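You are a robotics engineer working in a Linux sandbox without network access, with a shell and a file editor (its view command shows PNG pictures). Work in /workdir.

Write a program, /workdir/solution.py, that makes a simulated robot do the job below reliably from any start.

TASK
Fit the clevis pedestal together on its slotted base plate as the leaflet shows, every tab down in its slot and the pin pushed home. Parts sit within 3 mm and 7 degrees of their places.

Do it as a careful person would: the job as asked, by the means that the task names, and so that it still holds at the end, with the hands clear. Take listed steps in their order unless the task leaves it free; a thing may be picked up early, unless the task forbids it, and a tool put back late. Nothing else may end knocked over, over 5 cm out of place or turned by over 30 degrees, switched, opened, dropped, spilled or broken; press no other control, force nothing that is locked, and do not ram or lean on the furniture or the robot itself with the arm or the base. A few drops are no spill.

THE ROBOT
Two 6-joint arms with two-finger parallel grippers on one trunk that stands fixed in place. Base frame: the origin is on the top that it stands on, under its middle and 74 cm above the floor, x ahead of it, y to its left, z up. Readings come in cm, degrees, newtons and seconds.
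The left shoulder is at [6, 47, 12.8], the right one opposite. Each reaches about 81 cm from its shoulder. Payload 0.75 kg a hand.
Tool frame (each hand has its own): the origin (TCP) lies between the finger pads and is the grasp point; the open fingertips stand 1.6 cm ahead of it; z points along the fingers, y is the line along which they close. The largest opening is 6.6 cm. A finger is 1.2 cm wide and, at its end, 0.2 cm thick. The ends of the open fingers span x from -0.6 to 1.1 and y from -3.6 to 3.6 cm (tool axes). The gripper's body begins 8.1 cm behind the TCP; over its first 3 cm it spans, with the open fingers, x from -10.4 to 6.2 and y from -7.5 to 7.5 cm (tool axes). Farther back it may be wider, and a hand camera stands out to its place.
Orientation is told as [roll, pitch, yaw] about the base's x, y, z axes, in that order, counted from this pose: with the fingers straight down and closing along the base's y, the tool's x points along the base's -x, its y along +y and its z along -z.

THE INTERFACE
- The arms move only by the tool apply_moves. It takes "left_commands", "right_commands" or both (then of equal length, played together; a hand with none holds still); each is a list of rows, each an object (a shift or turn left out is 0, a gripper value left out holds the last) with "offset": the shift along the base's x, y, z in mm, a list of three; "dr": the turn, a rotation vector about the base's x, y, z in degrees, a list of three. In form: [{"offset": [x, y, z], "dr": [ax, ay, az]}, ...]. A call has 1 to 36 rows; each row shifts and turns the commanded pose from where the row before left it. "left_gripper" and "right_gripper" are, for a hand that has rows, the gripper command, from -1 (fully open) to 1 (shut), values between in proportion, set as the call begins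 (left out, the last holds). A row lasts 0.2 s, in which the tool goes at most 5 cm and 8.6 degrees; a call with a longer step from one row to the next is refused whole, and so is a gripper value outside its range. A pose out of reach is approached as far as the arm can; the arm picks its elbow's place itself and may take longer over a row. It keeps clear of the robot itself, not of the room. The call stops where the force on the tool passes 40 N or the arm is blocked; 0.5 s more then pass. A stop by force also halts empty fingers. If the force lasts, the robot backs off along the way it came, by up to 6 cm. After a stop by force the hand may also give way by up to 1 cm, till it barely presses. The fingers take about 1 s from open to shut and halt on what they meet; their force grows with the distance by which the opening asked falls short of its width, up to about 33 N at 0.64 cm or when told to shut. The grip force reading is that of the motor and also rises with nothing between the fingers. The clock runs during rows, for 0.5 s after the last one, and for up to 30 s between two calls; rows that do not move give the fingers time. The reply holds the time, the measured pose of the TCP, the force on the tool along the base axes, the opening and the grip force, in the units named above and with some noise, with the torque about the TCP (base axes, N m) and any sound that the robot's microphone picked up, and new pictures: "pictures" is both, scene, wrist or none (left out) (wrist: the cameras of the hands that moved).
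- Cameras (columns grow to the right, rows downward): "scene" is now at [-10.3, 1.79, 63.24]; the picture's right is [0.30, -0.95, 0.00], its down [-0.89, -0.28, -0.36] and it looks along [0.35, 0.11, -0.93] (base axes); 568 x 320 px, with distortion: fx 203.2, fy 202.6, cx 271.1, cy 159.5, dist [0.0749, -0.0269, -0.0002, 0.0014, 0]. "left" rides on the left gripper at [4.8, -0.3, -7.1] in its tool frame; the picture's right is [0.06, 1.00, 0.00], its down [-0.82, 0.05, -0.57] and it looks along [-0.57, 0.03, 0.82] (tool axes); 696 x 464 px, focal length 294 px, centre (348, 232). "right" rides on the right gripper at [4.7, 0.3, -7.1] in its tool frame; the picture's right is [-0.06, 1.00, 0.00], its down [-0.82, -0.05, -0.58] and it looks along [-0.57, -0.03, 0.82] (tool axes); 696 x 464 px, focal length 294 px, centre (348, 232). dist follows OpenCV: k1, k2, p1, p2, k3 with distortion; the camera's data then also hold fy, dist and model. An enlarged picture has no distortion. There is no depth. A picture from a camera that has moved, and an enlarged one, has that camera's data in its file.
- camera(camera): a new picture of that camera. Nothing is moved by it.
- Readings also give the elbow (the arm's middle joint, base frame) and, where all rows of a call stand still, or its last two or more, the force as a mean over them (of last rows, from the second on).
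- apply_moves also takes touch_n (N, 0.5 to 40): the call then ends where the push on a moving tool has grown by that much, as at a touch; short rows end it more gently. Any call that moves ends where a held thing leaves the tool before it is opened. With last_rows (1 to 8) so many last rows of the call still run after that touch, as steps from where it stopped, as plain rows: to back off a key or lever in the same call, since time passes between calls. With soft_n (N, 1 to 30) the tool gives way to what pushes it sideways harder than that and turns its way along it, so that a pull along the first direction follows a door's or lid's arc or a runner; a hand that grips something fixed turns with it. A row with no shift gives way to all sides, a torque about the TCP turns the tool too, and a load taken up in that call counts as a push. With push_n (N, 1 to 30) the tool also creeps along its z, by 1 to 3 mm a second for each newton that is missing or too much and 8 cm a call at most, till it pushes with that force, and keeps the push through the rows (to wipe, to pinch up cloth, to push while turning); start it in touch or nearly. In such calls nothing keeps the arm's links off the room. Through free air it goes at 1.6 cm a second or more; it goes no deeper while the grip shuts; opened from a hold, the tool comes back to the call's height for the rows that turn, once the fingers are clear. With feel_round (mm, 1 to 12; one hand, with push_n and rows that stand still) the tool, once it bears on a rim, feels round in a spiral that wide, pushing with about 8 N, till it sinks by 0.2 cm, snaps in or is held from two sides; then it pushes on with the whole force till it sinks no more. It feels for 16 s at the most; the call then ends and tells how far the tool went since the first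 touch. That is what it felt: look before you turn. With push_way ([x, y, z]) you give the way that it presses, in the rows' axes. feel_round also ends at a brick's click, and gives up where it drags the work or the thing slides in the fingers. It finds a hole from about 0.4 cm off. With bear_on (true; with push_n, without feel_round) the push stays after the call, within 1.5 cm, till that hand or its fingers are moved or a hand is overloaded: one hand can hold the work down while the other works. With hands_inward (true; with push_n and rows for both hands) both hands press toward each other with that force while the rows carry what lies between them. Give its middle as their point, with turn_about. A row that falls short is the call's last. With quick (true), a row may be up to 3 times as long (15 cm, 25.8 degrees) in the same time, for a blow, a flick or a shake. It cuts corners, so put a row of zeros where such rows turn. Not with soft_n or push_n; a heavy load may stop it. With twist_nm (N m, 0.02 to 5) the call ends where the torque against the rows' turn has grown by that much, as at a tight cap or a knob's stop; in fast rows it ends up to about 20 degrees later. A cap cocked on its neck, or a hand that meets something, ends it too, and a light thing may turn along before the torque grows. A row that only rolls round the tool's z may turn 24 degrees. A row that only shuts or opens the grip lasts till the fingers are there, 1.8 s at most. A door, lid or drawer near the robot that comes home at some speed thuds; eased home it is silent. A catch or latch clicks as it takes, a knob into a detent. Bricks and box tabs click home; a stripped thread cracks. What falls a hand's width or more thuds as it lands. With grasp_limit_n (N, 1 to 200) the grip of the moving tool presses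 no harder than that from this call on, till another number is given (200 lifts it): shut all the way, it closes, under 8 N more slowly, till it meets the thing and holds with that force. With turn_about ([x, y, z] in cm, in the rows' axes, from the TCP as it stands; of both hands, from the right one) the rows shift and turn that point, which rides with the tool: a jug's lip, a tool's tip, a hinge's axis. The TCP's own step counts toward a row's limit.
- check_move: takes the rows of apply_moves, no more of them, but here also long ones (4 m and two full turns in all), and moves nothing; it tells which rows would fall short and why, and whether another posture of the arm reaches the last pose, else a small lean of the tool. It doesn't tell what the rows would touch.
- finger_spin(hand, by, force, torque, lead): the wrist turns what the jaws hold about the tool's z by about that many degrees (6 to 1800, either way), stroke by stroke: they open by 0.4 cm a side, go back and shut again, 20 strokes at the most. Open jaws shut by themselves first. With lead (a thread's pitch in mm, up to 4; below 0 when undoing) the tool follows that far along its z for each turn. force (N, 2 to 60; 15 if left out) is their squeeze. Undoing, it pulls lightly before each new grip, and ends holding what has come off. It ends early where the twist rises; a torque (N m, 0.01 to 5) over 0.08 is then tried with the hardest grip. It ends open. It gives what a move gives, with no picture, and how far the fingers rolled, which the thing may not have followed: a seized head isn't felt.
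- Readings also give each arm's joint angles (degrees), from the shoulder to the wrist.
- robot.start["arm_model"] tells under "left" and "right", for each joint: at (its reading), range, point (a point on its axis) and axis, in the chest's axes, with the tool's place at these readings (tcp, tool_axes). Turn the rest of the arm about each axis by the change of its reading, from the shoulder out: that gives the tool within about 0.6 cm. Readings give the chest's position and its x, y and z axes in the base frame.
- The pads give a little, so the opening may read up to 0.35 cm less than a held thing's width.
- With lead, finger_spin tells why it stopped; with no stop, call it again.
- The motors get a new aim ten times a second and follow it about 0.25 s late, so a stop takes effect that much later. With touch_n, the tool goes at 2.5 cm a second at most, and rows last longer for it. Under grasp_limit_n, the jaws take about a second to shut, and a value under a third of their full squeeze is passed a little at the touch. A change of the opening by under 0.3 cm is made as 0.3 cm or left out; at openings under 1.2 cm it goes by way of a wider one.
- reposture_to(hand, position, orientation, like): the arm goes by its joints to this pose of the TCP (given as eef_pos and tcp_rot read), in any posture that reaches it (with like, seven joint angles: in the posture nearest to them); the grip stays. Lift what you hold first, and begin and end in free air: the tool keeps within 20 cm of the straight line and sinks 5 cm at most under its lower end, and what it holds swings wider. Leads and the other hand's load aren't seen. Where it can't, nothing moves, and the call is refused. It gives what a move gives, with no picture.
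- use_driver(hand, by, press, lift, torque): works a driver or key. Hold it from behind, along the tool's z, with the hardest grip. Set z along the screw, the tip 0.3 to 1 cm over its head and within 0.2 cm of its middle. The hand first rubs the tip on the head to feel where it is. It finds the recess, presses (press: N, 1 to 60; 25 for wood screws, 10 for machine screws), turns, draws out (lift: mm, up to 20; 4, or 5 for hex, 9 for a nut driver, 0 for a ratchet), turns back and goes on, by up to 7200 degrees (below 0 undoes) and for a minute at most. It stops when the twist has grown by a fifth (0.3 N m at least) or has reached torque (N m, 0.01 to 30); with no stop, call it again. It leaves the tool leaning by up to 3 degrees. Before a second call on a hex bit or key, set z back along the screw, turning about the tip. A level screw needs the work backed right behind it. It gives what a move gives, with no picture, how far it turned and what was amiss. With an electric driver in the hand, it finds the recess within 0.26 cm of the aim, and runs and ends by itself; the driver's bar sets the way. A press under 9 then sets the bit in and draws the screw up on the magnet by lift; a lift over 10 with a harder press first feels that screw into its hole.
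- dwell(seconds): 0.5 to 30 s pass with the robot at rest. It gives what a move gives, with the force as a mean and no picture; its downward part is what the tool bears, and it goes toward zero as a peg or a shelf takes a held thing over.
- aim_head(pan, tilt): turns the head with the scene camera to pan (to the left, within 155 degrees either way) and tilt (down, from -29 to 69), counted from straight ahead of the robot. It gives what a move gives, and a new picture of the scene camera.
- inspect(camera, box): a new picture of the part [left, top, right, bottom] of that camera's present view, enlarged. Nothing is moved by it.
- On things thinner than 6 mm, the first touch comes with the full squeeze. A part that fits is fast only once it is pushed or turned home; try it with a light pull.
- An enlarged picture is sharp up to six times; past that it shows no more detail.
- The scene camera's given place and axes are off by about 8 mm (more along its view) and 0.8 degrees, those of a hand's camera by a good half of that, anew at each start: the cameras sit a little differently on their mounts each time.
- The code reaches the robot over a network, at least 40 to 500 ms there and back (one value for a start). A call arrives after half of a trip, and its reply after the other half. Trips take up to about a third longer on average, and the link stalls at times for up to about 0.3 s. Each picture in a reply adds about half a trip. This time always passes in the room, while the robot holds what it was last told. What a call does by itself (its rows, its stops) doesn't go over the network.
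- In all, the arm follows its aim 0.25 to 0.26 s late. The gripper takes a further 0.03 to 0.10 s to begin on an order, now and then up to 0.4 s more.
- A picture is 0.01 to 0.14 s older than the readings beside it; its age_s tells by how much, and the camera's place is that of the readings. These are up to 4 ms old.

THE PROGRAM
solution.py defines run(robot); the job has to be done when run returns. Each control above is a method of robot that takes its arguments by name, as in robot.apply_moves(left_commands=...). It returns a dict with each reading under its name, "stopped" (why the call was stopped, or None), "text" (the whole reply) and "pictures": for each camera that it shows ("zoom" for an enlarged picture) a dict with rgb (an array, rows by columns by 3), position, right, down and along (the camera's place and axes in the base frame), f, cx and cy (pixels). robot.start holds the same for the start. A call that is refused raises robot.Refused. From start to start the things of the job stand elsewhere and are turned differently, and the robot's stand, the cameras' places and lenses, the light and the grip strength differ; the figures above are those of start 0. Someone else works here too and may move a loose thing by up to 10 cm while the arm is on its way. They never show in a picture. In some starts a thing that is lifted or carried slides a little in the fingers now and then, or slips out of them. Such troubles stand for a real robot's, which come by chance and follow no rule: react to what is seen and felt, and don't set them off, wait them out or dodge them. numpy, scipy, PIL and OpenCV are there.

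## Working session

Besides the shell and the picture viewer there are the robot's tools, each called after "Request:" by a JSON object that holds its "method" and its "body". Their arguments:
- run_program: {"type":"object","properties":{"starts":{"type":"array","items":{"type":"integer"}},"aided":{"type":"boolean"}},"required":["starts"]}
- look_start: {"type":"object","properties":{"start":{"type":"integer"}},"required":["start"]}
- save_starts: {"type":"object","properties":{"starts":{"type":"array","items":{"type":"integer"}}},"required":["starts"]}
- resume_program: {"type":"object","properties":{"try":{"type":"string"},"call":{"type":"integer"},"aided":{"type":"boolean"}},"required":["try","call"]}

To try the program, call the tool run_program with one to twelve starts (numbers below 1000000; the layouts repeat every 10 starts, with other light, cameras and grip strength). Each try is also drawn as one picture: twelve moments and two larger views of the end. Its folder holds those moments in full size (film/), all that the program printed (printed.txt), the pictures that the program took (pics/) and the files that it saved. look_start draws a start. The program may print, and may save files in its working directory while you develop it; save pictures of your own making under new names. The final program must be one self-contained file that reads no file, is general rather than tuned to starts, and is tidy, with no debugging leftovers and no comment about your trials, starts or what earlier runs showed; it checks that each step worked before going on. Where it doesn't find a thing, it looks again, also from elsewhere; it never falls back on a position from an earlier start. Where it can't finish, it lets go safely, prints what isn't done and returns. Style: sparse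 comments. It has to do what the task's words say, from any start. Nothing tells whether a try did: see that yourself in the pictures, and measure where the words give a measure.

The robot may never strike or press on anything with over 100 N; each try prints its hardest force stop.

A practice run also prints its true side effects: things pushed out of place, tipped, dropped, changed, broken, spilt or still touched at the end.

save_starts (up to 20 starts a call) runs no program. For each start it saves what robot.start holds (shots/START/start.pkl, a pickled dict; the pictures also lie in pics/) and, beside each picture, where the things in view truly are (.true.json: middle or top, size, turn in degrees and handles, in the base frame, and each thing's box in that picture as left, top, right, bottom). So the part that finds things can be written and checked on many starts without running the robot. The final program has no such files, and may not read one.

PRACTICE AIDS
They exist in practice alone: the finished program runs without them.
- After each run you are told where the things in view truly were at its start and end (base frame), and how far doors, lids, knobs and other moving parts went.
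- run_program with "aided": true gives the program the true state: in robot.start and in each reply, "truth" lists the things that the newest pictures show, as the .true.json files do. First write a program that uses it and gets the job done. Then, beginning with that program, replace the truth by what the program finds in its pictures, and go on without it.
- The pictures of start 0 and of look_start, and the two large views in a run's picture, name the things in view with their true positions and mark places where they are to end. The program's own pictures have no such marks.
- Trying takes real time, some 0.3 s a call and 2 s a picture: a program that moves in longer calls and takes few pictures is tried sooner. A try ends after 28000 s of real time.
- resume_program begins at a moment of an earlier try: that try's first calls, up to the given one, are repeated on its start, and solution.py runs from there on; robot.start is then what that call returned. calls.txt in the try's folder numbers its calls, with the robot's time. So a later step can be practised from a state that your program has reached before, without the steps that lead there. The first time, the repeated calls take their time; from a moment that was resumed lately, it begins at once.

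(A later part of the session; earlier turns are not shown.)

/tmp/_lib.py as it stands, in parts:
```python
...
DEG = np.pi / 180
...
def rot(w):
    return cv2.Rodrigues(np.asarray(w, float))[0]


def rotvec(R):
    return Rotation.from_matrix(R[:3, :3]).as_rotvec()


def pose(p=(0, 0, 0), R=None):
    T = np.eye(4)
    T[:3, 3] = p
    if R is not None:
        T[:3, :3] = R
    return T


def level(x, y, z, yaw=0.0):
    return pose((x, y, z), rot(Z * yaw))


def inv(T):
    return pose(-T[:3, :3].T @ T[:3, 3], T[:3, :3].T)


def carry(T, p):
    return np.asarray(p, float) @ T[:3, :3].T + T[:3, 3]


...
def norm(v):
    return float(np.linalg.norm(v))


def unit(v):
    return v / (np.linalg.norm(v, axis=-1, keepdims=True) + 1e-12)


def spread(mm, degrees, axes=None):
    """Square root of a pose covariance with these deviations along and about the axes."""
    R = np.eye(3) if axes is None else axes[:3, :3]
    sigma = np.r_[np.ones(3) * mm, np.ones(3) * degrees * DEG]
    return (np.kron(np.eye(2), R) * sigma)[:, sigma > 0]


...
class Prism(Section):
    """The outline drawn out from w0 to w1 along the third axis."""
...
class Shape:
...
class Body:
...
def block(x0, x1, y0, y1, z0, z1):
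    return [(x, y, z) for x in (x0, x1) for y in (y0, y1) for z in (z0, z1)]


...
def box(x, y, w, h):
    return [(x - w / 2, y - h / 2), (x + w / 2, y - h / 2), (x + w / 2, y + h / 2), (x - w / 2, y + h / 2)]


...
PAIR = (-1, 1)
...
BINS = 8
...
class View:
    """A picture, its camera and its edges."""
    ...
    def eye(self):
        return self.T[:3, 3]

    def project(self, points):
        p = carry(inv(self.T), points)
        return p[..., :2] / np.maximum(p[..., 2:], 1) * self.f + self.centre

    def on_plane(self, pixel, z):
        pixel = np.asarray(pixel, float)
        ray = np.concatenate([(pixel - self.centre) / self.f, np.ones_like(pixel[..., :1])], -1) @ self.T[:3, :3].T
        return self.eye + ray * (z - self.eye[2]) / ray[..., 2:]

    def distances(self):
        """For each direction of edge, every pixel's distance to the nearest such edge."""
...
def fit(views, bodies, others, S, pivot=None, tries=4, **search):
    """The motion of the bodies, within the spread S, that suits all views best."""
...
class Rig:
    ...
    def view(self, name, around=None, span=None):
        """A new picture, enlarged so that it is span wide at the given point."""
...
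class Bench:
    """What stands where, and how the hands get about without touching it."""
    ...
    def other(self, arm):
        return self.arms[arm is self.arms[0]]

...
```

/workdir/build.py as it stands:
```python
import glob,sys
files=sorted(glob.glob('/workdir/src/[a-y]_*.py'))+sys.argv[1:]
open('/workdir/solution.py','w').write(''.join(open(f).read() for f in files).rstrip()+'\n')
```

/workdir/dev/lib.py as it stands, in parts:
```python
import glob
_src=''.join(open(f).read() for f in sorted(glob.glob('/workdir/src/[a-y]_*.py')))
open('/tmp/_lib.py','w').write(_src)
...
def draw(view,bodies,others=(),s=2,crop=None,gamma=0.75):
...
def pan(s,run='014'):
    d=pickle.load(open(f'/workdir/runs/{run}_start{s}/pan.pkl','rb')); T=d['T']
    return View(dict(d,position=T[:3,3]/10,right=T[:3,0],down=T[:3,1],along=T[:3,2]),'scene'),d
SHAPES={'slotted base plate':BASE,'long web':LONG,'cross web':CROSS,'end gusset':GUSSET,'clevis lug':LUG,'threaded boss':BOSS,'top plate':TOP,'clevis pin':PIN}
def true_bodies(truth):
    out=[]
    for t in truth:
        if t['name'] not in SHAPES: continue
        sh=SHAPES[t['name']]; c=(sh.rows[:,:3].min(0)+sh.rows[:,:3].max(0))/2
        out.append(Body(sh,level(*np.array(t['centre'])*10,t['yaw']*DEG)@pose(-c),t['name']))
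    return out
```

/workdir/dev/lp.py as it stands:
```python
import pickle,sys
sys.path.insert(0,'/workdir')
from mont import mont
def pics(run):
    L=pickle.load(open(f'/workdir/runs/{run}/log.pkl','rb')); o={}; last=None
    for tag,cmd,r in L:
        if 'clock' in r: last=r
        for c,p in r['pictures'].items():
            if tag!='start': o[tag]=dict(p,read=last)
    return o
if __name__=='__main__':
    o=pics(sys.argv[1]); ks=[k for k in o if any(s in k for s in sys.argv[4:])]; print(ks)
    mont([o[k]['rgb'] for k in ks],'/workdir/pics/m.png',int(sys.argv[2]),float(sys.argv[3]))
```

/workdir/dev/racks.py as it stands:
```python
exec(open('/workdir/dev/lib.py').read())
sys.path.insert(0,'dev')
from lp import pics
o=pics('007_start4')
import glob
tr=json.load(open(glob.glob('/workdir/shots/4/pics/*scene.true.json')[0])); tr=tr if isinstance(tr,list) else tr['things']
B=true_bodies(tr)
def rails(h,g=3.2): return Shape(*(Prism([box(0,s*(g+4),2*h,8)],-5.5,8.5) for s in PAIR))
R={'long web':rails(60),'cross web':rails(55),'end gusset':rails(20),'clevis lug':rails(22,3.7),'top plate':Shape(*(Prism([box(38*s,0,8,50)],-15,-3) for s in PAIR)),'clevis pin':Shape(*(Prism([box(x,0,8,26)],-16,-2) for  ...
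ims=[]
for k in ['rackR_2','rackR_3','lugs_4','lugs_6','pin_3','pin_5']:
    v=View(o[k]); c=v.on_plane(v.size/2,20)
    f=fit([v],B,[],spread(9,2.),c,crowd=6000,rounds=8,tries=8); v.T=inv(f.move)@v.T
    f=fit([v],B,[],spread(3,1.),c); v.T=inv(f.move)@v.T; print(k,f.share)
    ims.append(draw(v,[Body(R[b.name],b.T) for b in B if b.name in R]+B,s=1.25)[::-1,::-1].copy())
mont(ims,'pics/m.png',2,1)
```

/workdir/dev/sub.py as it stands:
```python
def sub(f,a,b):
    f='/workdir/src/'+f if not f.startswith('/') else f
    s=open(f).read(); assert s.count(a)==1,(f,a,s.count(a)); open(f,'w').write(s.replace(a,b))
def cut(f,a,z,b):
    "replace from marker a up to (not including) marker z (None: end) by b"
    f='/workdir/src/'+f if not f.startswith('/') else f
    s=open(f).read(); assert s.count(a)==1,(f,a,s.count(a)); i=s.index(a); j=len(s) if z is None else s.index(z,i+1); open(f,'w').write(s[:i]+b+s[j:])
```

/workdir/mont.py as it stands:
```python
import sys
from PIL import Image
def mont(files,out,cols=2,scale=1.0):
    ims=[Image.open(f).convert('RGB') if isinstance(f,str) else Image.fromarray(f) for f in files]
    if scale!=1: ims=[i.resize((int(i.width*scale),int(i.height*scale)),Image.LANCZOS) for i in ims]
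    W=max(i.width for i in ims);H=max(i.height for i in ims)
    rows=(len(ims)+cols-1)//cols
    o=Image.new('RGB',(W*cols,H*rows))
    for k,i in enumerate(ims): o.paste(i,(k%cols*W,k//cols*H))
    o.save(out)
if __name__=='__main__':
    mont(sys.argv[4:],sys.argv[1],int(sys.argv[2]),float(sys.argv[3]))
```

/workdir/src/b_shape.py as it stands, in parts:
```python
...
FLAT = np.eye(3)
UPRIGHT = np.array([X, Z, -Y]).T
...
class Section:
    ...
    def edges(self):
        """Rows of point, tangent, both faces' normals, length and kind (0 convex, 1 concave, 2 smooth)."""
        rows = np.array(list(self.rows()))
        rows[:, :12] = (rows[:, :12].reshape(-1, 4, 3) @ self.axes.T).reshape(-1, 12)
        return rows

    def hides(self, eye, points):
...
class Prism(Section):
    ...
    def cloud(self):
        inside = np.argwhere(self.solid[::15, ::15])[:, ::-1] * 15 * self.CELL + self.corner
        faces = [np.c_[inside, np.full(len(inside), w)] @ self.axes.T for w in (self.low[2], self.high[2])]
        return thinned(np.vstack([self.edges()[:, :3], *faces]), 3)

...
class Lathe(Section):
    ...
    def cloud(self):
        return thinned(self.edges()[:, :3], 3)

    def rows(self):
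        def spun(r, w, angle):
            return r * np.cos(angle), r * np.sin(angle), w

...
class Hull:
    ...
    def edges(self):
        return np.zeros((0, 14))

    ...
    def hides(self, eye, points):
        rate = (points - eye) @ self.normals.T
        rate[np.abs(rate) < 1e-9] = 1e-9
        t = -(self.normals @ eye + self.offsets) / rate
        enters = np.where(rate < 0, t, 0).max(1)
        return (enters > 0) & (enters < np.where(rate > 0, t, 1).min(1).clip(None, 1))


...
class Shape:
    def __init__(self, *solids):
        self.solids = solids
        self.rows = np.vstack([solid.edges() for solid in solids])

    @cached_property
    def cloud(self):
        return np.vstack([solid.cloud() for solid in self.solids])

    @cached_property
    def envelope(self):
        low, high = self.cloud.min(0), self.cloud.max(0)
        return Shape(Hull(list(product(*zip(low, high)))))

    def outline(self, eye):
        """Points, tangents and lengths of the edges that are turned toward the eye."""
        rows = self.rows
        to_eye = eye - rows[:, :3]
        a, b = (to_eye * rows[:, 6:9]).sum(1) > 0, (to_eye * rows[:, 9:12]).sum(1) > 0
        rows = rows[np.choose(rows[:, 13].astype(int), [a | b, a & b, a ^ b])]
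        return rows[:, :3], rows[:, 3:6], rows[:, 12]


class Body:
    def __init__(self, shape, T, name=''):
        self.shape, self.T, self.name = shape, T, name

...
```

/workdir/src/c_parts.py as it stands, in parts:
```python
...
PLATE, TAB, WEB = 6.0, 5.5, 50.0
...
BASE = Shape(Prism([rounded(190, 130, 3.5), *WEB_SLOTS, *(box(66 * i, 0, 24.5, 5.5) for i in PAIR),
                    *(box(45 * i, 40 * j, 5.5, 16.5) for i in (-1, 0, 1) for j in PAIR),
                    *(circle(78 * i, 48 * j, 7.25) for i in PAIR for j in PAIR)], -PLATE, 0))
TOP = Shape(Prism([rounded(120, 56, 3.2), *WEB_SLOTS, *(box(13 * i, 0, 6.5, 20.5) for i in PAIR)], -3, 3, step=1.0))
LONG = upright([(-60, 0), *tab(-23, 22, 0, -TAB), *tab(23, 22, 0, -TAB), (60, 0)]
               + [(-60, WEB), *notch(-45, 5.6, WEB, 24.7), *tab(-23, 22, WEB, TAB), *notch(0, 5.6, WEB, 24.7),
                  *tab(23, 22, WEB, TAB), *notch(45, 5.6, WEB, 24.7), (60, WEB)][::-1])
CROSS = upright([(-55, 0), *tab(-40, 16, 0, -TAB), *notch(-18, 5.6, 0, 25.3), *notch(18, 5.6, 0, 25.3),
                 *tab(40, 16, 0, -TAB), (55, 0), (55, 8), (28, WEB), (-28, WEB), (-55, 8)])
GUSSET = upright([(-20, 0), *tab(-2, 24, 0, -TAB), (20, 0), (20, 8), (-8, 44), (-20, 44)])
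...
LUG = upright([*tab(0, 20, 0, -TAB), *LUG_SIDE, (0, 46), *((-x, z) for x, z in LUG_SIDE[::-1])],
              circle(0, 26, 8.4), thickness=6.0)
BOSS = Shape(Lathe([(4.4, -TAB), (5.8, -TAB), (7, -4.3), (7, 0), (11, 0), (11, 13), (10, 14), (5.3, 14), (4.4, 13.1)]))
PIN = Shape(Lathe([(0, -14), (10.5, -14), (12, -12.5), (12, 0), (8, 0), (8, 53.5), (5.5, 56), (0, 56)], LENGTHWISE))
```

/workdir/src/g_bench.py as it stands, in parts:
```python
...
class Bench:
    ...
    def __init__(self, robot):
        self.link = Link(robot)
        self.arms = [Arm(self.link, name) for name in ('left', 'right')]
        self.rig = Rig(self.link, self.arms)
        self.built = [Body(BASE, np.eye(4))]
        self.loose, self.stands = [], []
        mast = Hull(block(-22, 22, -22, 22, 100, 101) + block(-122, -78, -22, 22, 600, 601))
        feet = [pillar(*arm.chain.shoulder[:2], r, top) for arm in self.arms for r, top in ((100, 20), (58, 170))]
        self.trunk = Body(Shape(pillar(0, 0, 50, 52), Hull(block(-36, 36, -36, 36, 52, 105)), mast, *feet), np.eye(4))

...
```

View /workdir/pics/m.png

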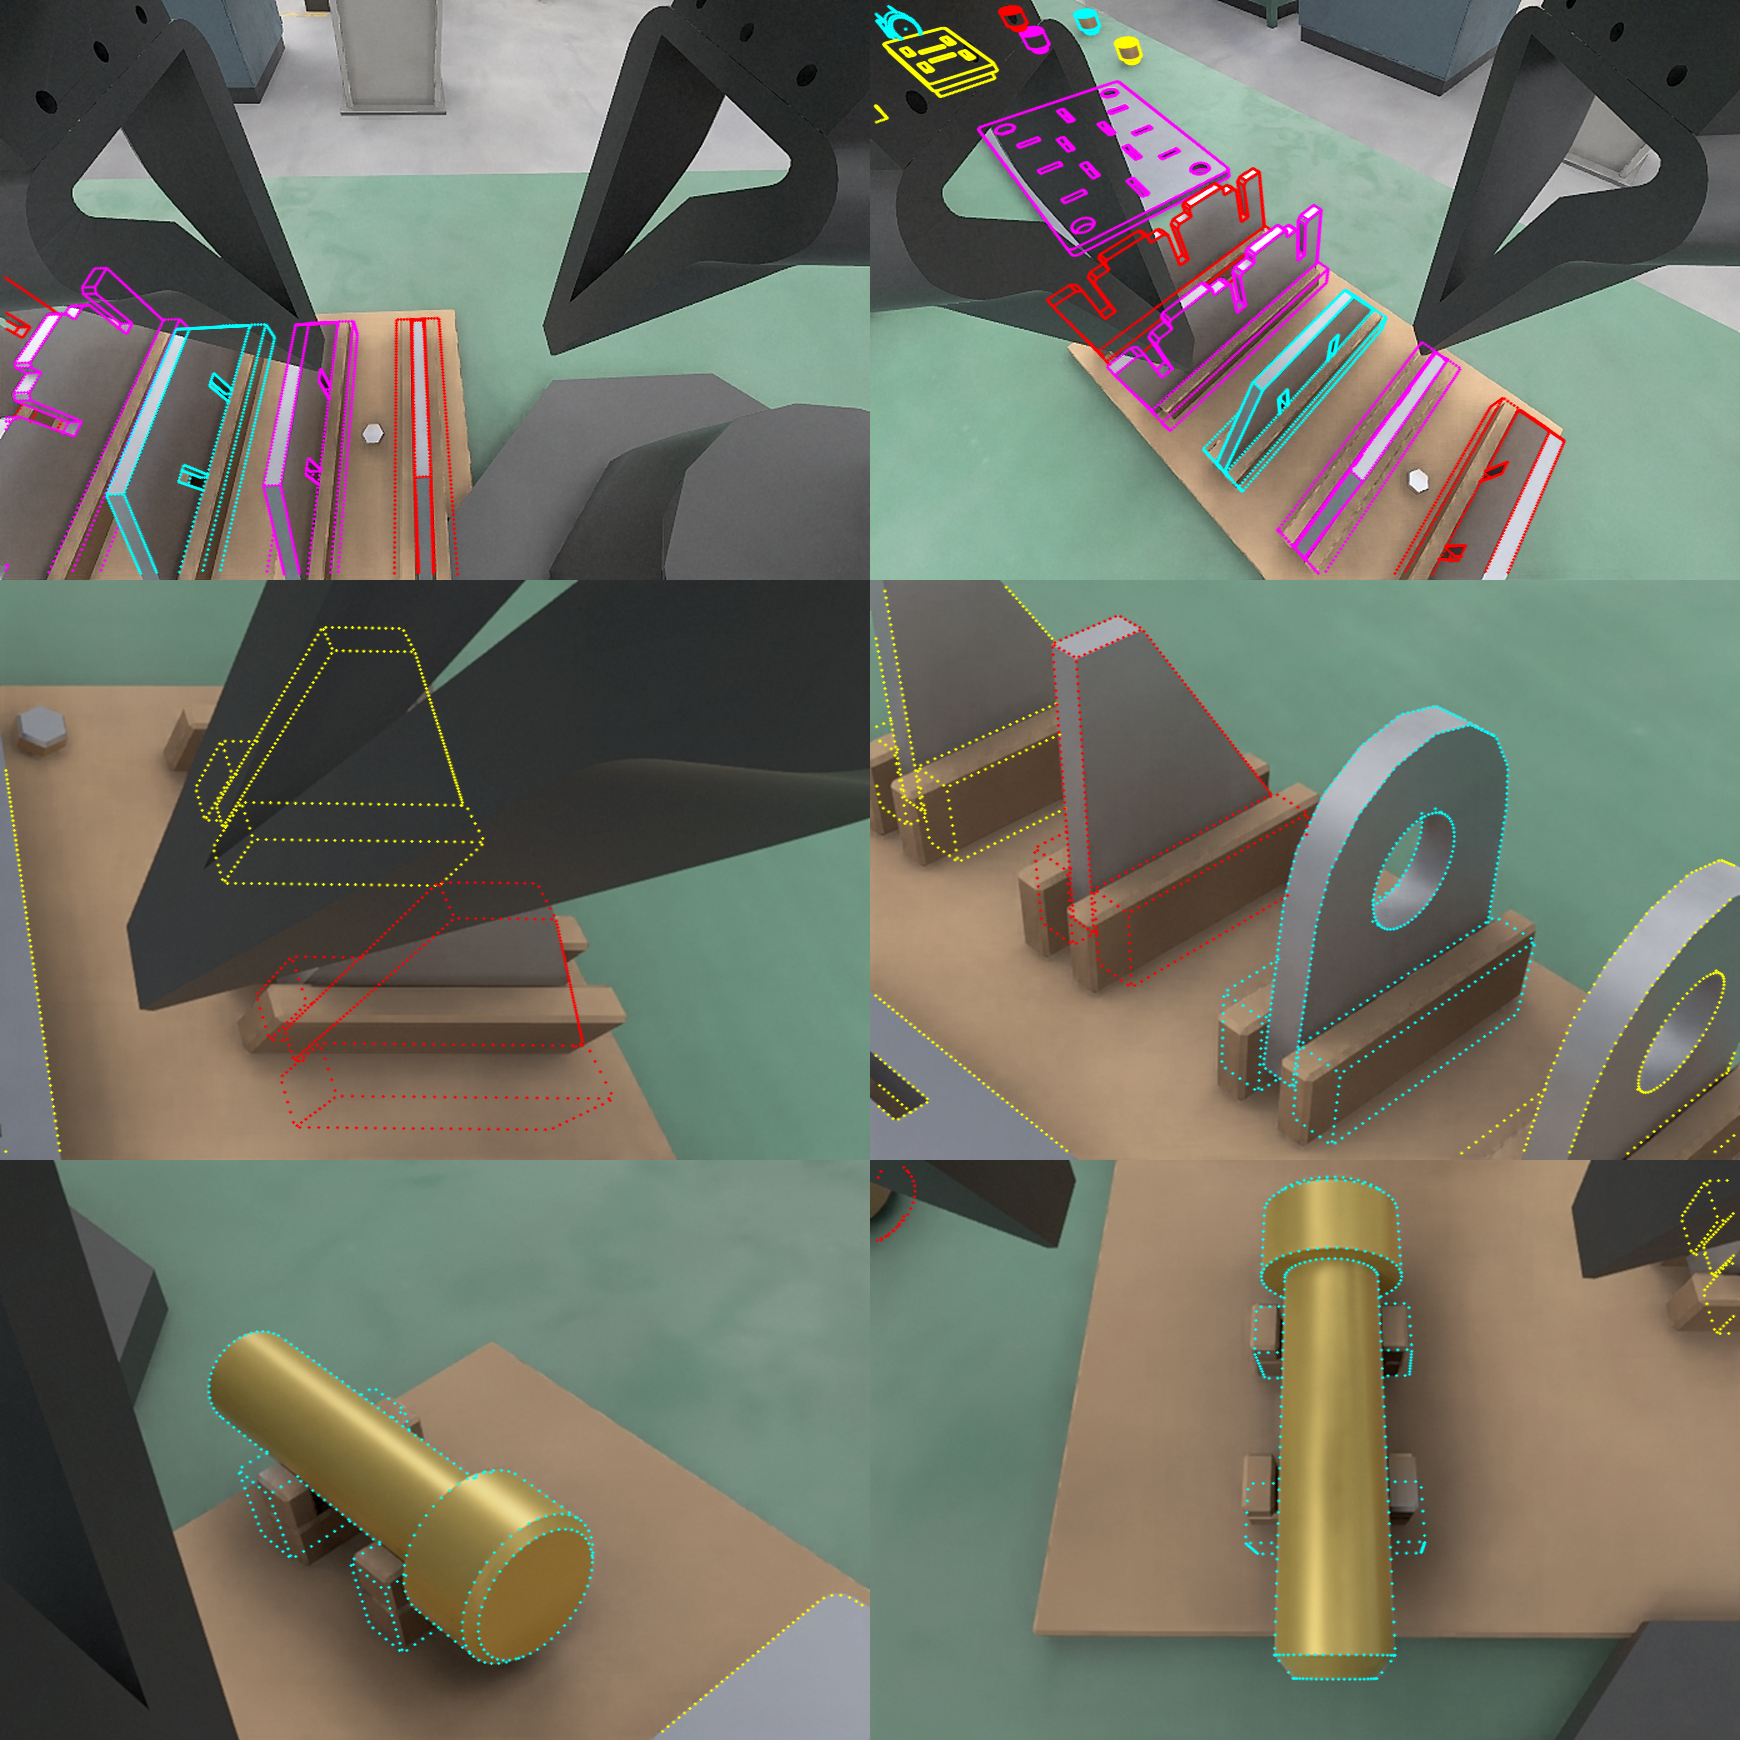

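```bash
cd /workdir && cat > dev/racks2.py <<'E'
exec(open('/workdir/dev/racks.py').read().split('def rails')[0])
def reg(k):
    v=View(o[k]); c=v.on_plane(v.size/2,20)
    f=fit([v],B,[],spread(9,2.),c,crowd=6000,rounds=8,tries=8); v.T=inv(f.move)@v.T
    f=fit([v],B,[],spread(3,1.),c); v.T=inv(f.move)@v.T; print(k,f.share); return v
def scan(vs,name,mk,p):
    p=np.array(p,float)
    def sc(p):
        sh=mk(*p); return fit(vs,[Body(sh,b.T) for b in B if b.name==name],B,spread(.05,.01),tries=0).amount
    for it in range(2):
        for k in range(len(p)):
            c=[p+np.eye(len(p))[k]*d for d in np.arange(-3,3.1,.5)]; s=[sc(x) for x in c]; p=c[int(np.argmax(s))]
    print(name,p,max(s))
v6=reg('lugs_6'); v5=reg('lugs_5')
mk=lambda h,g,w,t:Shape(*(Prism([box(0,s*(g+w)/2,2*h,abs(w-g)+.01)],-5.5,t) for s in PAIR))
scan([v6,v5],'end gusset',mk,[23,3.3,7.5,10.5]); scan([v6,v5],'clevis lug',mk,[25,3.8,8,10.5])
vr=[reg('s_r'),reg('rackR_2')]; scan(vr,'cross web',mk,[58,3.3,7.5,10.5])
scan([reg('pin_3'),reg('pin_5')],'clevis pin',lambda a,b,l,w,t:Shape(*(Prism([box(x,0,l,w)],-16,t) for x in(a,b))),[8,31,8,26,0])
mont([o[k]['rgb'][::-1,::-1].copy() for k in('rackL_2','rackL_4','rackL_5','rackL_6')]+[pics('006_start8')[k]['rgb'][::-1,::-1].copy() for k in('top_own','top_pre')],'pics/m.png',2,1)
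E
python dev/racks2.py
```

```text
lugs_6 0.701277453880137
lugs_5 0.27264818976297206
end gusset [25.5  3.8  8.5  8.5] 222.113556870744
clevis lug [25.5  4.3  9.   8.5] 147.11960960605998
s_r 0.6786276515327755
rackR_2 0.648370884801536
cross web [55.5  3.8  8.5  8.5] 767.0214455750911
pin_3 0.9090404914147373
pin_5 0.7991997182479726
clevis pin [ 8.5 32.5 10.  25.   0.5] 74.59478604284794
```

View /workdir/pics/m.png

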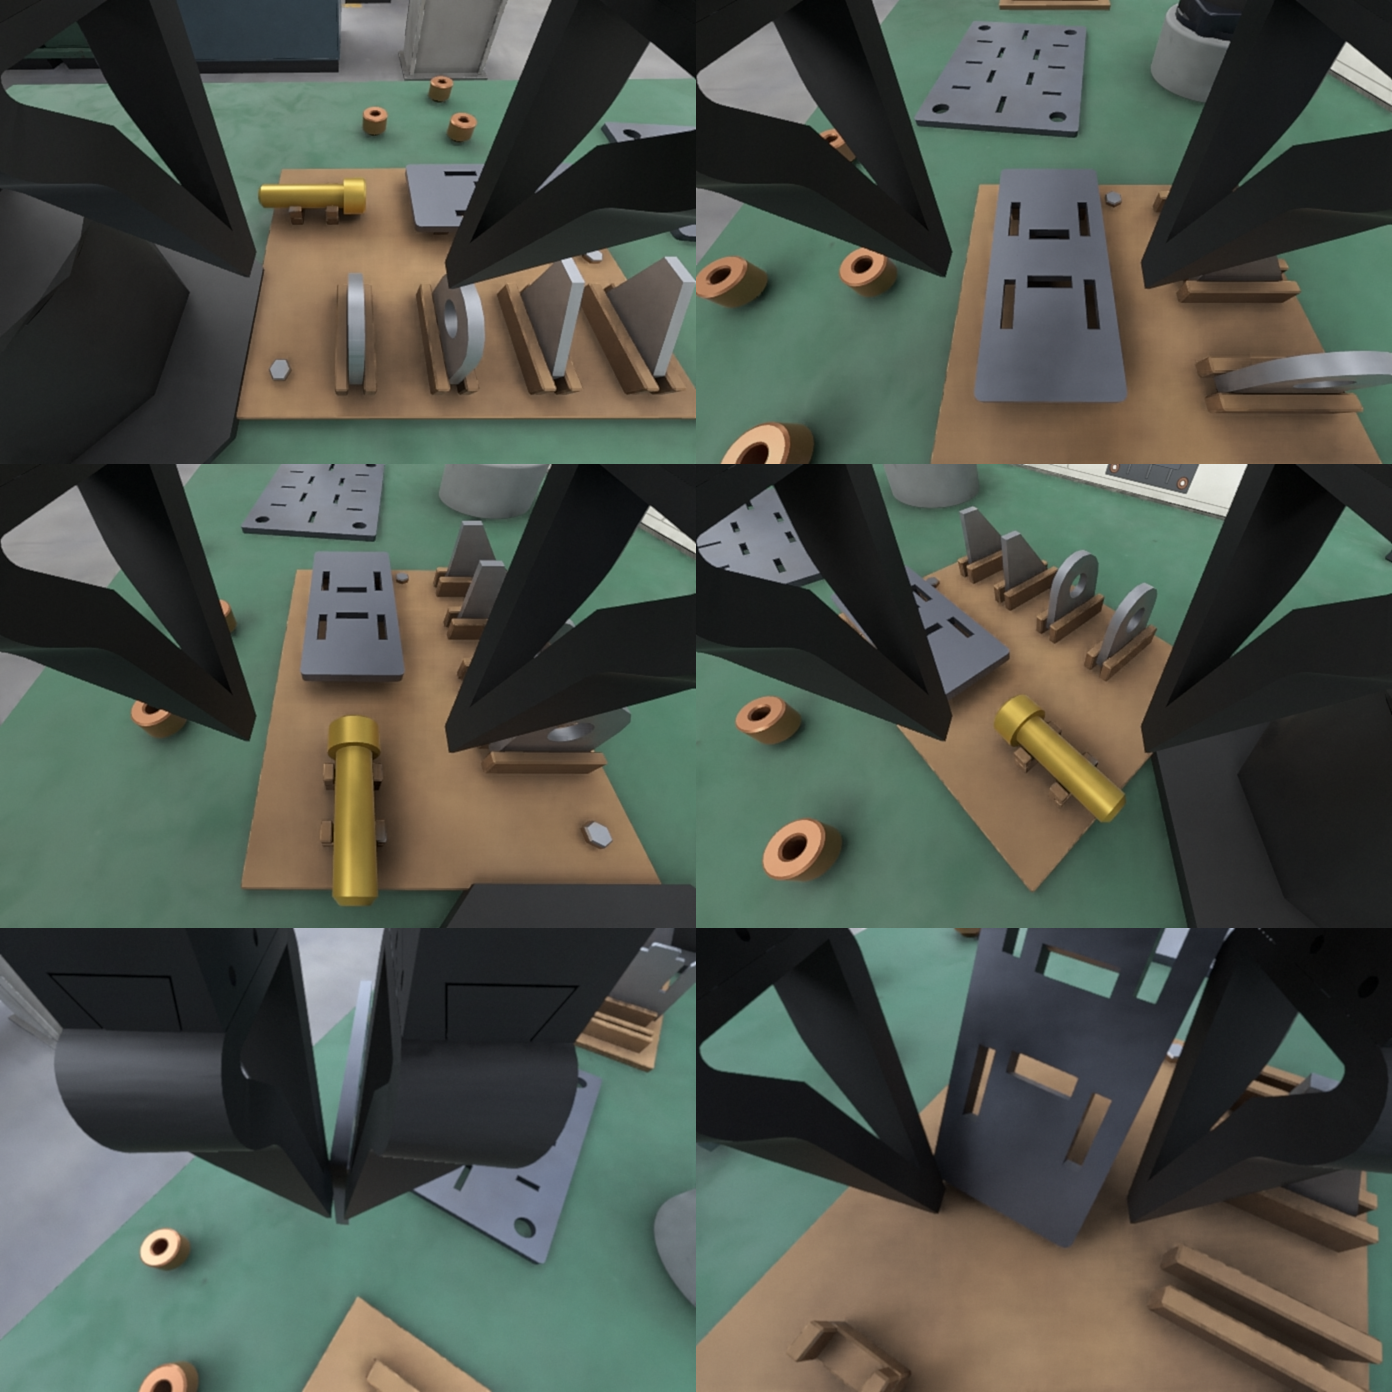

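```bash
cd /workdir
cat >> src/c_parts.py <<'E'
TABLE, STEEL, WOOD, BRASS = range(4)
TIP = np.array([2.7, 0, 16])


def spun(axis, count):
    return [rot(axis * 2 * np.pi * k / count) for k in range(count)]


def rails(length, thickness=5.0):
    return Shape(*(Prism([box(0, side * (thickness / 2 + 3.6), length, 5)], -TAB, 8.5) for side in PAIR))


def faces(thickness, *places):
    return [((x, 0, z), Y, thickness, 0, 0.1 * k) for k, (x, z) in enumerate(places)]


def rims(axis, width, *places):
    return [((x, 0, z), axis, width, depth, 1.3 - depth / 20) for x, z in places for depth in (1.8, 8)]


class Kind:
    """A sort of part.

    seats: its places on the base plate; gates: how far before its seat it meets each opening on its way in;
    turns: the rotations that leave it alike; rests: how it can stand or lie; rack: what holds it on a board;
    pinches: middle, closing axis, width, how far the fingertips go past the middle, and a cost.
    """

    def __init__(self, name, shape, seats, turns, rests, rack=None, pinches=(), gates=(TAB,), out=Z, hues=(STEEL,)):
        self.name, self.shape, self.seats, self.rests, self.rack = name, shape, seats, rests, rack
        self.turns, self.gates, self.out, self.hues = np.array([pose(R=R) for R in turns]), gates, out, hues
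        grips, figures = [], []
        for middle, axis, width, depth, cost in pinches:
            for side, R in product(PAIR, spun(axis, 48)):
                ahead = R @ (X if axis is Z else -Z)
                axes = np.array([np.cross(axis * side, ahead), axis * side, ahead]).T
                grips.append(pose(middle + ahead * depth, axes) @ pose(-TIP))
                figures.append((width, cost))
        self.grips, (self.widths, self.costs) = np.array(grips), np.reshape(figures, (-1, 2)).T


SIDES = [FLAT, UPRIGHT, UPRIGHT.T]
PLINTH = Kind('base plate', BASE, [], spun(Z, 2), [FLAT])
STEPS = [
    Kind('long web', LONG, [level(0, 18 * j, 0) for j in PAIR], spun(Z, 2), SIDES, rails(121),
         faces(5, (0, 29), (23, 28), (0, 13), (44, 13)) + rims(Z, WEB, (7, 25), (38, 25)) + rims(Z, 61, (20, 25))),
    Kind('cross web', CROSS, [level(45 * i, 0, 0, np.pi / 2) for i in (-1, 0, 1)], spun(Z, 2), SIDES, rails(111),
         faces(5, (0, 30), (0, 17), (35, 13)) + rims(Z, WEB, (0, 25)), gates=(WEB, 24.7, TAB)),
    Kind('end gusset', GUSSET, [level(68, 0, 0), level(-68, 0, 0, np.pi)], [FLAT], SIDES, rails(51),
         faces(5, (-5, 18), (-1, 14), (-10, 26), (5, 12), (-10, 9)) + rims(X, 40, (0, 4)) + rims(Z, 49.5, (-11, 19.2))),
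    Kind('threaded boss', BOSS, [level(78 * i, 48 * j, 0) for i in PAIR for j in PAIR], spun(Z, 24), spun(X, 4)[:3],
         None, [((0, 0, 8), Y, 22, 4.5, 0), ((0, 0, 4.25), Z, 19.5, 7, 0.5), ((0, 0, 11), Y, 22, 3, 0.5)],
         hues=(WOOD, STEEL)),
    Kind('top plate', TOP, [level(0, 0, WEB + 3)], [a @ b for a in spun(Z, 2) for b in spun(X, 2)], [FLAT],
         Shape(*(Prism([box(36 * i, 0, 8, 44)], -15, -3) for i in PAIR)),
         [((0, 0, 0), Y, 56, 2, 0.6), ((12, 0, 0), Y, 56, 6, 0), ((42, 0, 0), Z, 6, 0, 0.3), ((0, 12, 0), Z, 6, 0, 0.3)]),
    Kind('clevis lug', LUG, [level(13 * i, 0, WEB + PLATE, np.pi / 2) for i in PAIR], spun(Z, 2), SIDES, rails(51, 6),
         faces(6, (0, 27), (0, 12), (12, 18)) + rims(X, 43, (0, 8)) + rims(Z, 51.5, (0, 20.2))),
    Kind('clevis pin', PIN, [level(-16, 0, WEB + PLATE + 26)], spun(X, 24), [FLAT],
         Shape(*(Prism([box(x, 0, 8, 26)], -16, 0.5) for x in (8, 32))),
         [((-8, 0, 0), Y, 24, 4.5, 0.2), ((20, 0, 0), Y, 16, 4, 0), ((45, 0, 0), Y, 16, 5, 0.3)],
         gates=(56, 30), out=-X, hues=(BRASS,)),
]


class Part(Body):
    def __init__(self, kind, T):
        super().__init__(kind.shape, T)
        self.kind, self.seat = kind, None


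E
cat > src/fa_survey.py <<'E'
# ---------------------------------------------------------------- finding things

HUES = ((TABLE, 0, 0), (STEEL, 0.24, 0.22), (STEEL, 0.33, 0.1), (STEEL, 0.16, 0.14), (WOOD, 0.47, -0.11),
        (WOOD, 0.3, -0.15), (BRASS, 0.44, -0.49))


def attitudes(kind, tilted):
    """The ways in which a part may be turned: as it rests on the level, or tilted anyhow."""
    k = np.arange(260) + 0.5
    tilts = Rotation.from_euler('zx', np.c_[k * 2.39996, np.arccos(1 - k / 130)]).as_matrix() if tilted else kind.rests
    found, ups, turns = [], [], kind.turns[:, :3, :3]
    for R in tilts:
        if not any((turns @ R[2] @ up).max() > np.cos(9 * DEG) for up in ups):
            ups.append(R[2])
            alike = (turns @ R[2] @ R[2] > 0.999).sum()
            count = int(np.ceil(kind.shape.radius * (1.0 if tilted else 2.0) / alike))
            found += [spin @ R for spin in spun(Z, count * alike)[:count]]
    return np.array(found)


def sweep(view, shape, turns, pixels, floor, cap):
    """Scores and poses of the shape's best attitudes with its middle at one of some neighbouring pixels."""
    rows, mean = shape.rows[::-(-len(shape.rows) // 1500) | 1], pixels.mean(0)
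    heights = floor - (turns[:, 2] @ (shape.cloud - shape.middle).T).min(1)
    middles = view.on_plane(mean[None], heights[:, None])
    eyes = np.einsum('kij,ki->kj', turns, view.eye - middles) + shape.middle
    a, b = (eyes @ rows[:, k:k + 3].T > (rows[:, :3] * rows[:, k:k + 3]).sum(1) for k in (6, 9))
    run = np.cumsum(np.choose(rows[:, 13].astype(int), [a | b, a & b, a ^ b]) * rows[:, 12], axis=1)
    marks = (np.arange(len(turns))[:, None] + (np.arange(90) + 0.5) / 90).ravel()
    picks = np.searchsorted((run / run[:, -1:] + np.arange(len(turns))[:, None]).ravel(), marks) % len(rows)
    rows = rows[picks].reshape(len(turns), 90, -1)
    seen = ~Body(shape, np.eye(4)).hides(np.repeat(eyes, 90, 0), rows[..., :3].reshape(-1, 3)).reshape(-1, 90)
    points = (rows[..., :3] - shape.middle) @ turns.transpose(0, 2, 1) + middles[:, None]
    at = view.project(points)
    along = view.project(points + rows[..., 3:6] @ turns.transpose(0, 2, 1)) - at
    weights = (seen * np.linalg.norm(along, axis=2) * run[:, -1:] / 90).astype(np.float32)
    bins = np.round(np.arctan2(along[..., 0], -along[..., 1]) * BINS / np.pi).astype(int) % BINS
    stride = np.array([1, view.size[0]])
    cells = (np.round(at - mean).astype(int) @ stride + bins * view.size.prod()).astype(np.int32)
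    found = view.distances().take(cells[..., None] + (pixels @ stride).astype(np.int32), mode='clip')
    scores = (weights[:, None] @ (0.62 - np.minimum(found, cap) / cap))[:, 0] / weights.sum(1, keepdims=True) ** 0.5
    return [(scores[k].max(), pose(view.on_plane(pixels[scores[k].argmax()], heights[k]), turns[k]) @ pose(-shape.middle))
            for k in np.argsort(-scores.max(1))[:8]]


class Survey:
    """What a view of the whole table shows, by colours and by edges."""
    STEP = 2

    def __init__(self, view):
        self.view = view
        tone = np.log(cv2.GaussianBlur(view.rgb.astype(np.float32), (0, 0), 1.2)[::self.STEP, ::self.STEP] + 12)
        chroma = tone[..., ::2] - tone[..., 1:2]
        green = chroma.sum(2) < np.percentile(chroma.sum(2), 50)
        chroma -= np.median(chroma[green], axis=0)
        hues = np.array(HUES)
        self.hue = hues[np.linalg.norm(chroma[..., None, :] - hues[:, 1:], axis=3).argmin(2), 0].astype(np.uint8)
        outline = cv2.convexHull(cv2.findNonZero(self.grown(self.hue == TABLE, -3).astype(np.uint8)))
        self.table = cv2.fillConvexPoly(np.zeros_like(self.hue), outline, 1) > 0
        self.outline = view.on_plane(outline[:, 0] * self.STEP, 0)[:, :2].astype(np.float32)

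    @staticmethod
    def grown(mask, by):
        disc = cv2.getStructuringElement(cv2.MORPH_ELLIPSE, (2 * abs(by) + 1,) * 2)
        return (cv2.dilate if by > 0 else cv2.erode)(mask.astype(np.uint8), disc) > 0

    def covered(self, *bodies):
        mask = np.zeros(self.hue.shape, bool)
        for body in bodies:
            at = self.view.project(body.cloud) / self.STEP
            (u0, v0), (u1, v1) = np.clip([at.min(0) - 2, at.max(0) + 3], 0, mask.shape[::-1]).astype(int)
            v, u = np.mgrid[v0:v1, u0:u1].reshape(2, -1)
            if len(u):
                mask[v, u] |= body.hides(self.view.eye, self.view.on_plane(np.c_[u, v] * self.STEP, -30))
        return mask

    def boards(self):
        count, labels, stats, _ = cv2.connectedComponentsWithStats(self.grown(self.hue == WOOD, -1).astype(np.uint8))
        found = []
        for k in range(1, count):
            if stats[k, 4] > 1200:
                points = self.view.on_plane(np.argwhere(labels == k)[:, ::-1] * self.STEP, PLATE)[:, :2]
                corners = cv2.boxPoints(cv2.minAreaRect(points.astype(np.float32)))
                found.append(Body(Shape(Prism([corners], 0, PLATE, step=3)), np.eye(4)))
        return found

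    def leads(self, kind, spots, raised, tilted, count):
        """Rough poses of such a part with its middle on the spots."""
        pixels, turns, found = np.argwhere(spots), attitudes(kind, tilted), []
        pixels = pixels[(pixels % 2 == 0).all(1)] if tilted else pixels
        patches = pixels // 30 @ [1000, 1]
        for patch in np.unique(patches):
            v, u = pixels[patches == patch].T
            found += sweep(self.view, kind.shape, turns, np.c_[u, v] * self.STEP,
                           PLATE * (raised[v, u].mean() > 0.5), 7 if tilted else 4.5)
        parts = []
        for _, T in sorted(found, key=lambda lead: -lead[0]):
            if len(parts) < count and all(misfit(kind, T, part.T) > 7 for part in parts):
                parts.append(Part(kind, T))
        return parts

    def find(self, wanted, known, floors, tilted=False, near=None):
        """The wanted kinds of part, among what the known bodies leave unexplained."""
        free, raised, options = self.grown(self.table, 4), self.covered(*floors), []
        if near is None:
            free &= ~self.grown(self.covered(*known), 2)
        else:
            free &= near
        for kind in dict.fromkeys(wanted):
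            spots = self.grown(self.grown(free & (self.hue == kind.hues[0]), -1), 4)
            if kind.hues[0] == WOOD and near is None:
                spots &= ~raised
            for part in self.leads(kind, spots, raised, tilted, 30 if tilted else 8 + 4 * wanted.count(kind)):
                middle = carry(part.T, kind.shape.middle)
                ray = np.r_[unit(middle - self.view.eye) * (10 if tilted else 0.12 * kind.shape.radius), 0, 0, 0]
                for S in [spread((3, 3, 0), 6), spread((1, 1, 0), 2)] if tilted else [spread((2, 2, 0), (1, 1, 3))]:
                    match = fit([self.view], [part], known, np.c_[S, ray], middle, tries=1, crowd=300, rounds=3)
                    part.T = match.move @ part.T
                mask = self.covered(part)
                if match.share > 0.45 and mask.any() and np.isin(self.hue[mask], kind.hues).mean() > 0.7:
                    options.append((match.amount * (1 - 0.4 / match.share), part, mask))
                    part.note = (match.share, match.amount, np.isin(self.hue[mask], kind.hues).mean())  #D
        found, taken = [], np.zeros_like(free)
        for _, part, mask in sorted(options, key=lambda option: -option[0]):
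            if taken[mask].mean() < 0.3 and sum(p.kind is part.kind for p in found) < wanted.count(part.kind):
                found.append(part)
                taken |= mask
        return found


E
python - <<'E'
exec(open('/workdir/dev/sub.py').read())
sub('b_shape.py','''    @cached_property
    def envelope(self):''','''    @cached_property
    def middle(self):
        return self.cloud.mean(0)

    @cached_property
    def radius(self):
        return np.linalg.norm(self.cloud - self.middle, axis=1).max()

    @cached_property
    def envelope(self):''')
sub('b_shape.py','''    def __init__(self, shape, T, name=''):
        self.shape, self.T, self.name = shape, T, name''','''    def __init__(self, shape, T):
        self.shape, self.T = shape, T''')
sub('b_shape.py','''        def spun(r, w, angle):''','''        def spin(r, w, angle):''')
s=open('/workdir/src/b_shape.py').read().replace('*spun(','*spin('); open('/workdir/src/b_shape.py','w').write(s)
open('/workdir/src/c_parts.py','a').write('''def nearest(kind, T, to):
    """The pose that looks like T and is turned least from the other."""
    return T @ kind.turns[np.einsum('ij,kji->k', to[:3, :3].T @ T[:3, :3], kind.turns[:, :3, :3]).argmax()]


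def deviation(kind, T, to):
    """By how much such a part is shifted and turned from one pose to the other."""
    turn = rotvec(inv(to) @ nearest(kind, T, to))
    if len(kind.turns) > 4:
        turn = np.cross(turn, kind.out)
    return norm(carry(T, kind.centre) - carry(to, kind.centre)), norm(turn)


def misfit(kind, T, to):
    return np.dot(deviation(kind, T, to), (1, kind.shape.radius))


''')
sub('c_parts.py','''        grips, figures = [], []
''','''        self.centre = np.mean(turns, axis=0) @ shape.middle
        grips, figures = [], []
''')
for f in('/workdir/build.py','/workdir/dev/lib.py'): sub(f,'[a-y]_*.py','[a-y]*.py')
cut('/workdir/dev/lib.py',"SHAPES={","def true_bodies","KINDS={k.name:k for k in STEPS}; KINDS['slotted base plate']=PLINTH; SHAPES={n:k.shape for n,k in KINDS.items()}\n")
sub('/workdir/dev/lib.py',"out.append(Body(sh,level(*np.array(t['centre'])*10,t['yaw']*DEG)@pose(-c),t['name']))","out.append(Part(KINDS[t['name']],level(*np.array(t['centre'])*10,t['yaw']*DEG)@pose(-c)))")
E
cat > dev/t_survey.py <<'E'
exec(open('/workdir/dev/lib.py').read())
class Fake:
    Refused=RuntimeError
ims=[]
for s in map(int,sys.argv[1:]):
    v,d=pan(s); B=true_bodies(d['start']['truth']); r=Fake(); r.start=d['start']; bench=Bench(r)
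    f=fit([v],B,[],spread((6,6,10),.7,v.T),v.eye); v.T=inv(f.move)@v.T
    t0=time.time(); S=Survey(v); boards=S.boards(); t1=time.time()
    base=S.find([PLINTH],[bench.trunk]+boards,[]); t2=time.time()
    parts=S.find([k for k in STEPS for _ in k.seats],[bench.trunk]+base,boards); t3=time.time()
    print(s,len(boards),len(base),len(parts),'t %.1f %.1f %.1f'%(t1-t0,t2-t1,t3-t2))
    print('  ',*[f"{p.kind.name.split()[0]} {e[0]:.1f}/{e[1]/DEG:.1f} {np.array(p.note)};" for p in base+parts for e in [min(deviation(p.kind,p.T,b.T) for b in B if b.kind is p.kind)] if e[0]>2.5 or e[1]>2*DEG or len(sys.argv)<4])
    ims.append(draw(v,base+parts+boards,s=1))
mont(ims[:2],'pics/m.png',1,1)
E
python dev/t_survey.py 0 11
```

```text
0 2 0 6 t 0.1 1.9 10.8
   cross 4.1/0.3 [  0.67 125.15   0.86]; cross 1.7/0.3 [  0.67 121.69   0.85]; cross 4.2/1.0 [  0.66 115.44   0.84]; threaded 0.6/0.3 [ 0.76 54.77  1.  ]; threaded 0.7/0.3 [ 0.75 54.16  0.96]; threaded 0.7/0.5 [ 0.73 50.71  0.95];
11 2 0 0 t 0.1 0.7 0.6
  
```

```bash
cd /workdir && cat > dev/t1.py <<'E'
exec(open('/workdir/dev/lib.py').read())
class Fake:
    Refused=RuntimeError
ims=[]
for s in (0,11):
    v,d=pan(s); B=true_bodies(d['start']['truth']); r=Fake(); r.start=d['start']; bench=Bench(r)
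    f=fit([v],B,[],spread((6,6,10),.7,v.T),v.eye); v.T=inv(f.move)@v.T
    S=Survey(v); boards=S.boards()
    im=np.array([[0,120,0],[150,150,200],[200,120,0],[255,255,0]],np.uint8)[S.hue]; im[~S.table]//=2; im[S.covered(bench.trunk),0]=255; ims.append(im)
mont(ims,'pics/m.png',2,1)
E
python dev/t1.py
```

```text
(no output)
```

View /workdir/pics/m.png

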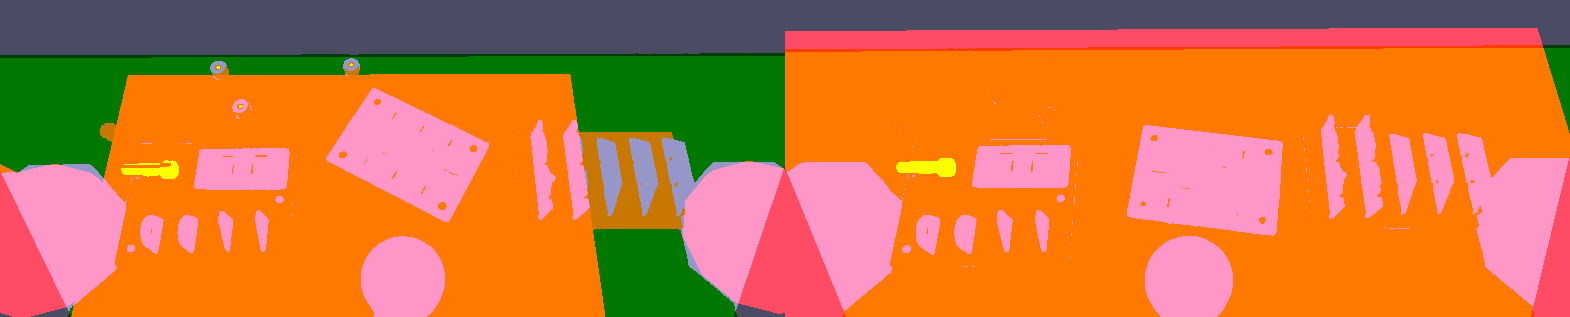

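```bash
cd /workdir && python - <<'E'
exec(open('/workdir/dev/sub.py').read())
sub('g_bench.py',"block(-122, -78, -22, 22, 600, 601)","block(-88, -44, -20, 20, 380, 381)")
sub('g_bench.py',"((100, 20), (58, 170))","((104, 20), (58, 170))")
E
python dev/t_survey.py 0 11
```

```text
0 2 1 15 t 0.1 4.3 22.1
   base 0.4/0.3 [  0.74 326.85   1.  ]; top 0.2/0.3 [  0.72 231.65   1.  ]; long 3.4/1.1 [  0.72 175.66   0.96]; long 4.9/1.8 [  0.7  179.71   0.96]; cross 4.1/0.3 [  0.67 125.15   0.86]; cross 1.7/0.3 [  0.67 121.69   0.85]; cross 4.2/1.0 [  0.66 115.44   0.84]; clevis 0.2/0.2 [ 0.73 75.21  0.85]; threaded 0.7/0.4 [ 0.77 67.48  1.  ]; clevis 3.2/0.4 [ 0.71 72.32  0.78]; clevis 1.6/0.8 [ 0.71 69.01  0.84]; threaded 0.9/0.3 [ 0.76 61.99  0.96]; threaded 0.7/0.3 [ 0.77 59.52  0.96]; threaded 0.8/0.5 [ 0.75 59.71  0.95]; end 2.2/2.7 [ 0.74 55.6   0.75]; end 0.5/1.1 [ 0.72 52.67  0.9 ];
11 2 1 15 t 0.2 3.5 20.4
   base 0.8/0.2 [  0.78 371.31   1.  ]; top 0.7/0.4 [  0.73 244.     1.  ]; long 3.2/1.2 [  0.72 183.68   0.95]; long 5.2/2.1 [  0.71 185.51   0.96]; cross 10.4/1.9 [  0.67 134.69   0.78]; cross 2.9/0.1 [  0.68 130.11   0.85]; cross 2.8/0.6 [  0.69 125.5    0.84]; clevis 4.1/0.4 [ 0.77 82.24  1.  ]; clevis 0.3/0.2 [ 0.74 79.54  0.85]; threaded 0.5/0.4 [ 0.76 69.6   1.  ]; clevis 1.3/0.6 [ 0.72 73.24  0.84]; threaded 0.8/0.3 [ 0.74 63.48  1.  ]; threaded 0.8/0.3 [ 0.74 62.47  1.  ]; threaded 1.1/0.3 [ 0.75 61.07  1.  ]; end 2.5/2.6 [ 0.76 59.66  0.76]; end 0.8/1.4 [ 0.73 55.39  0.82];
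```

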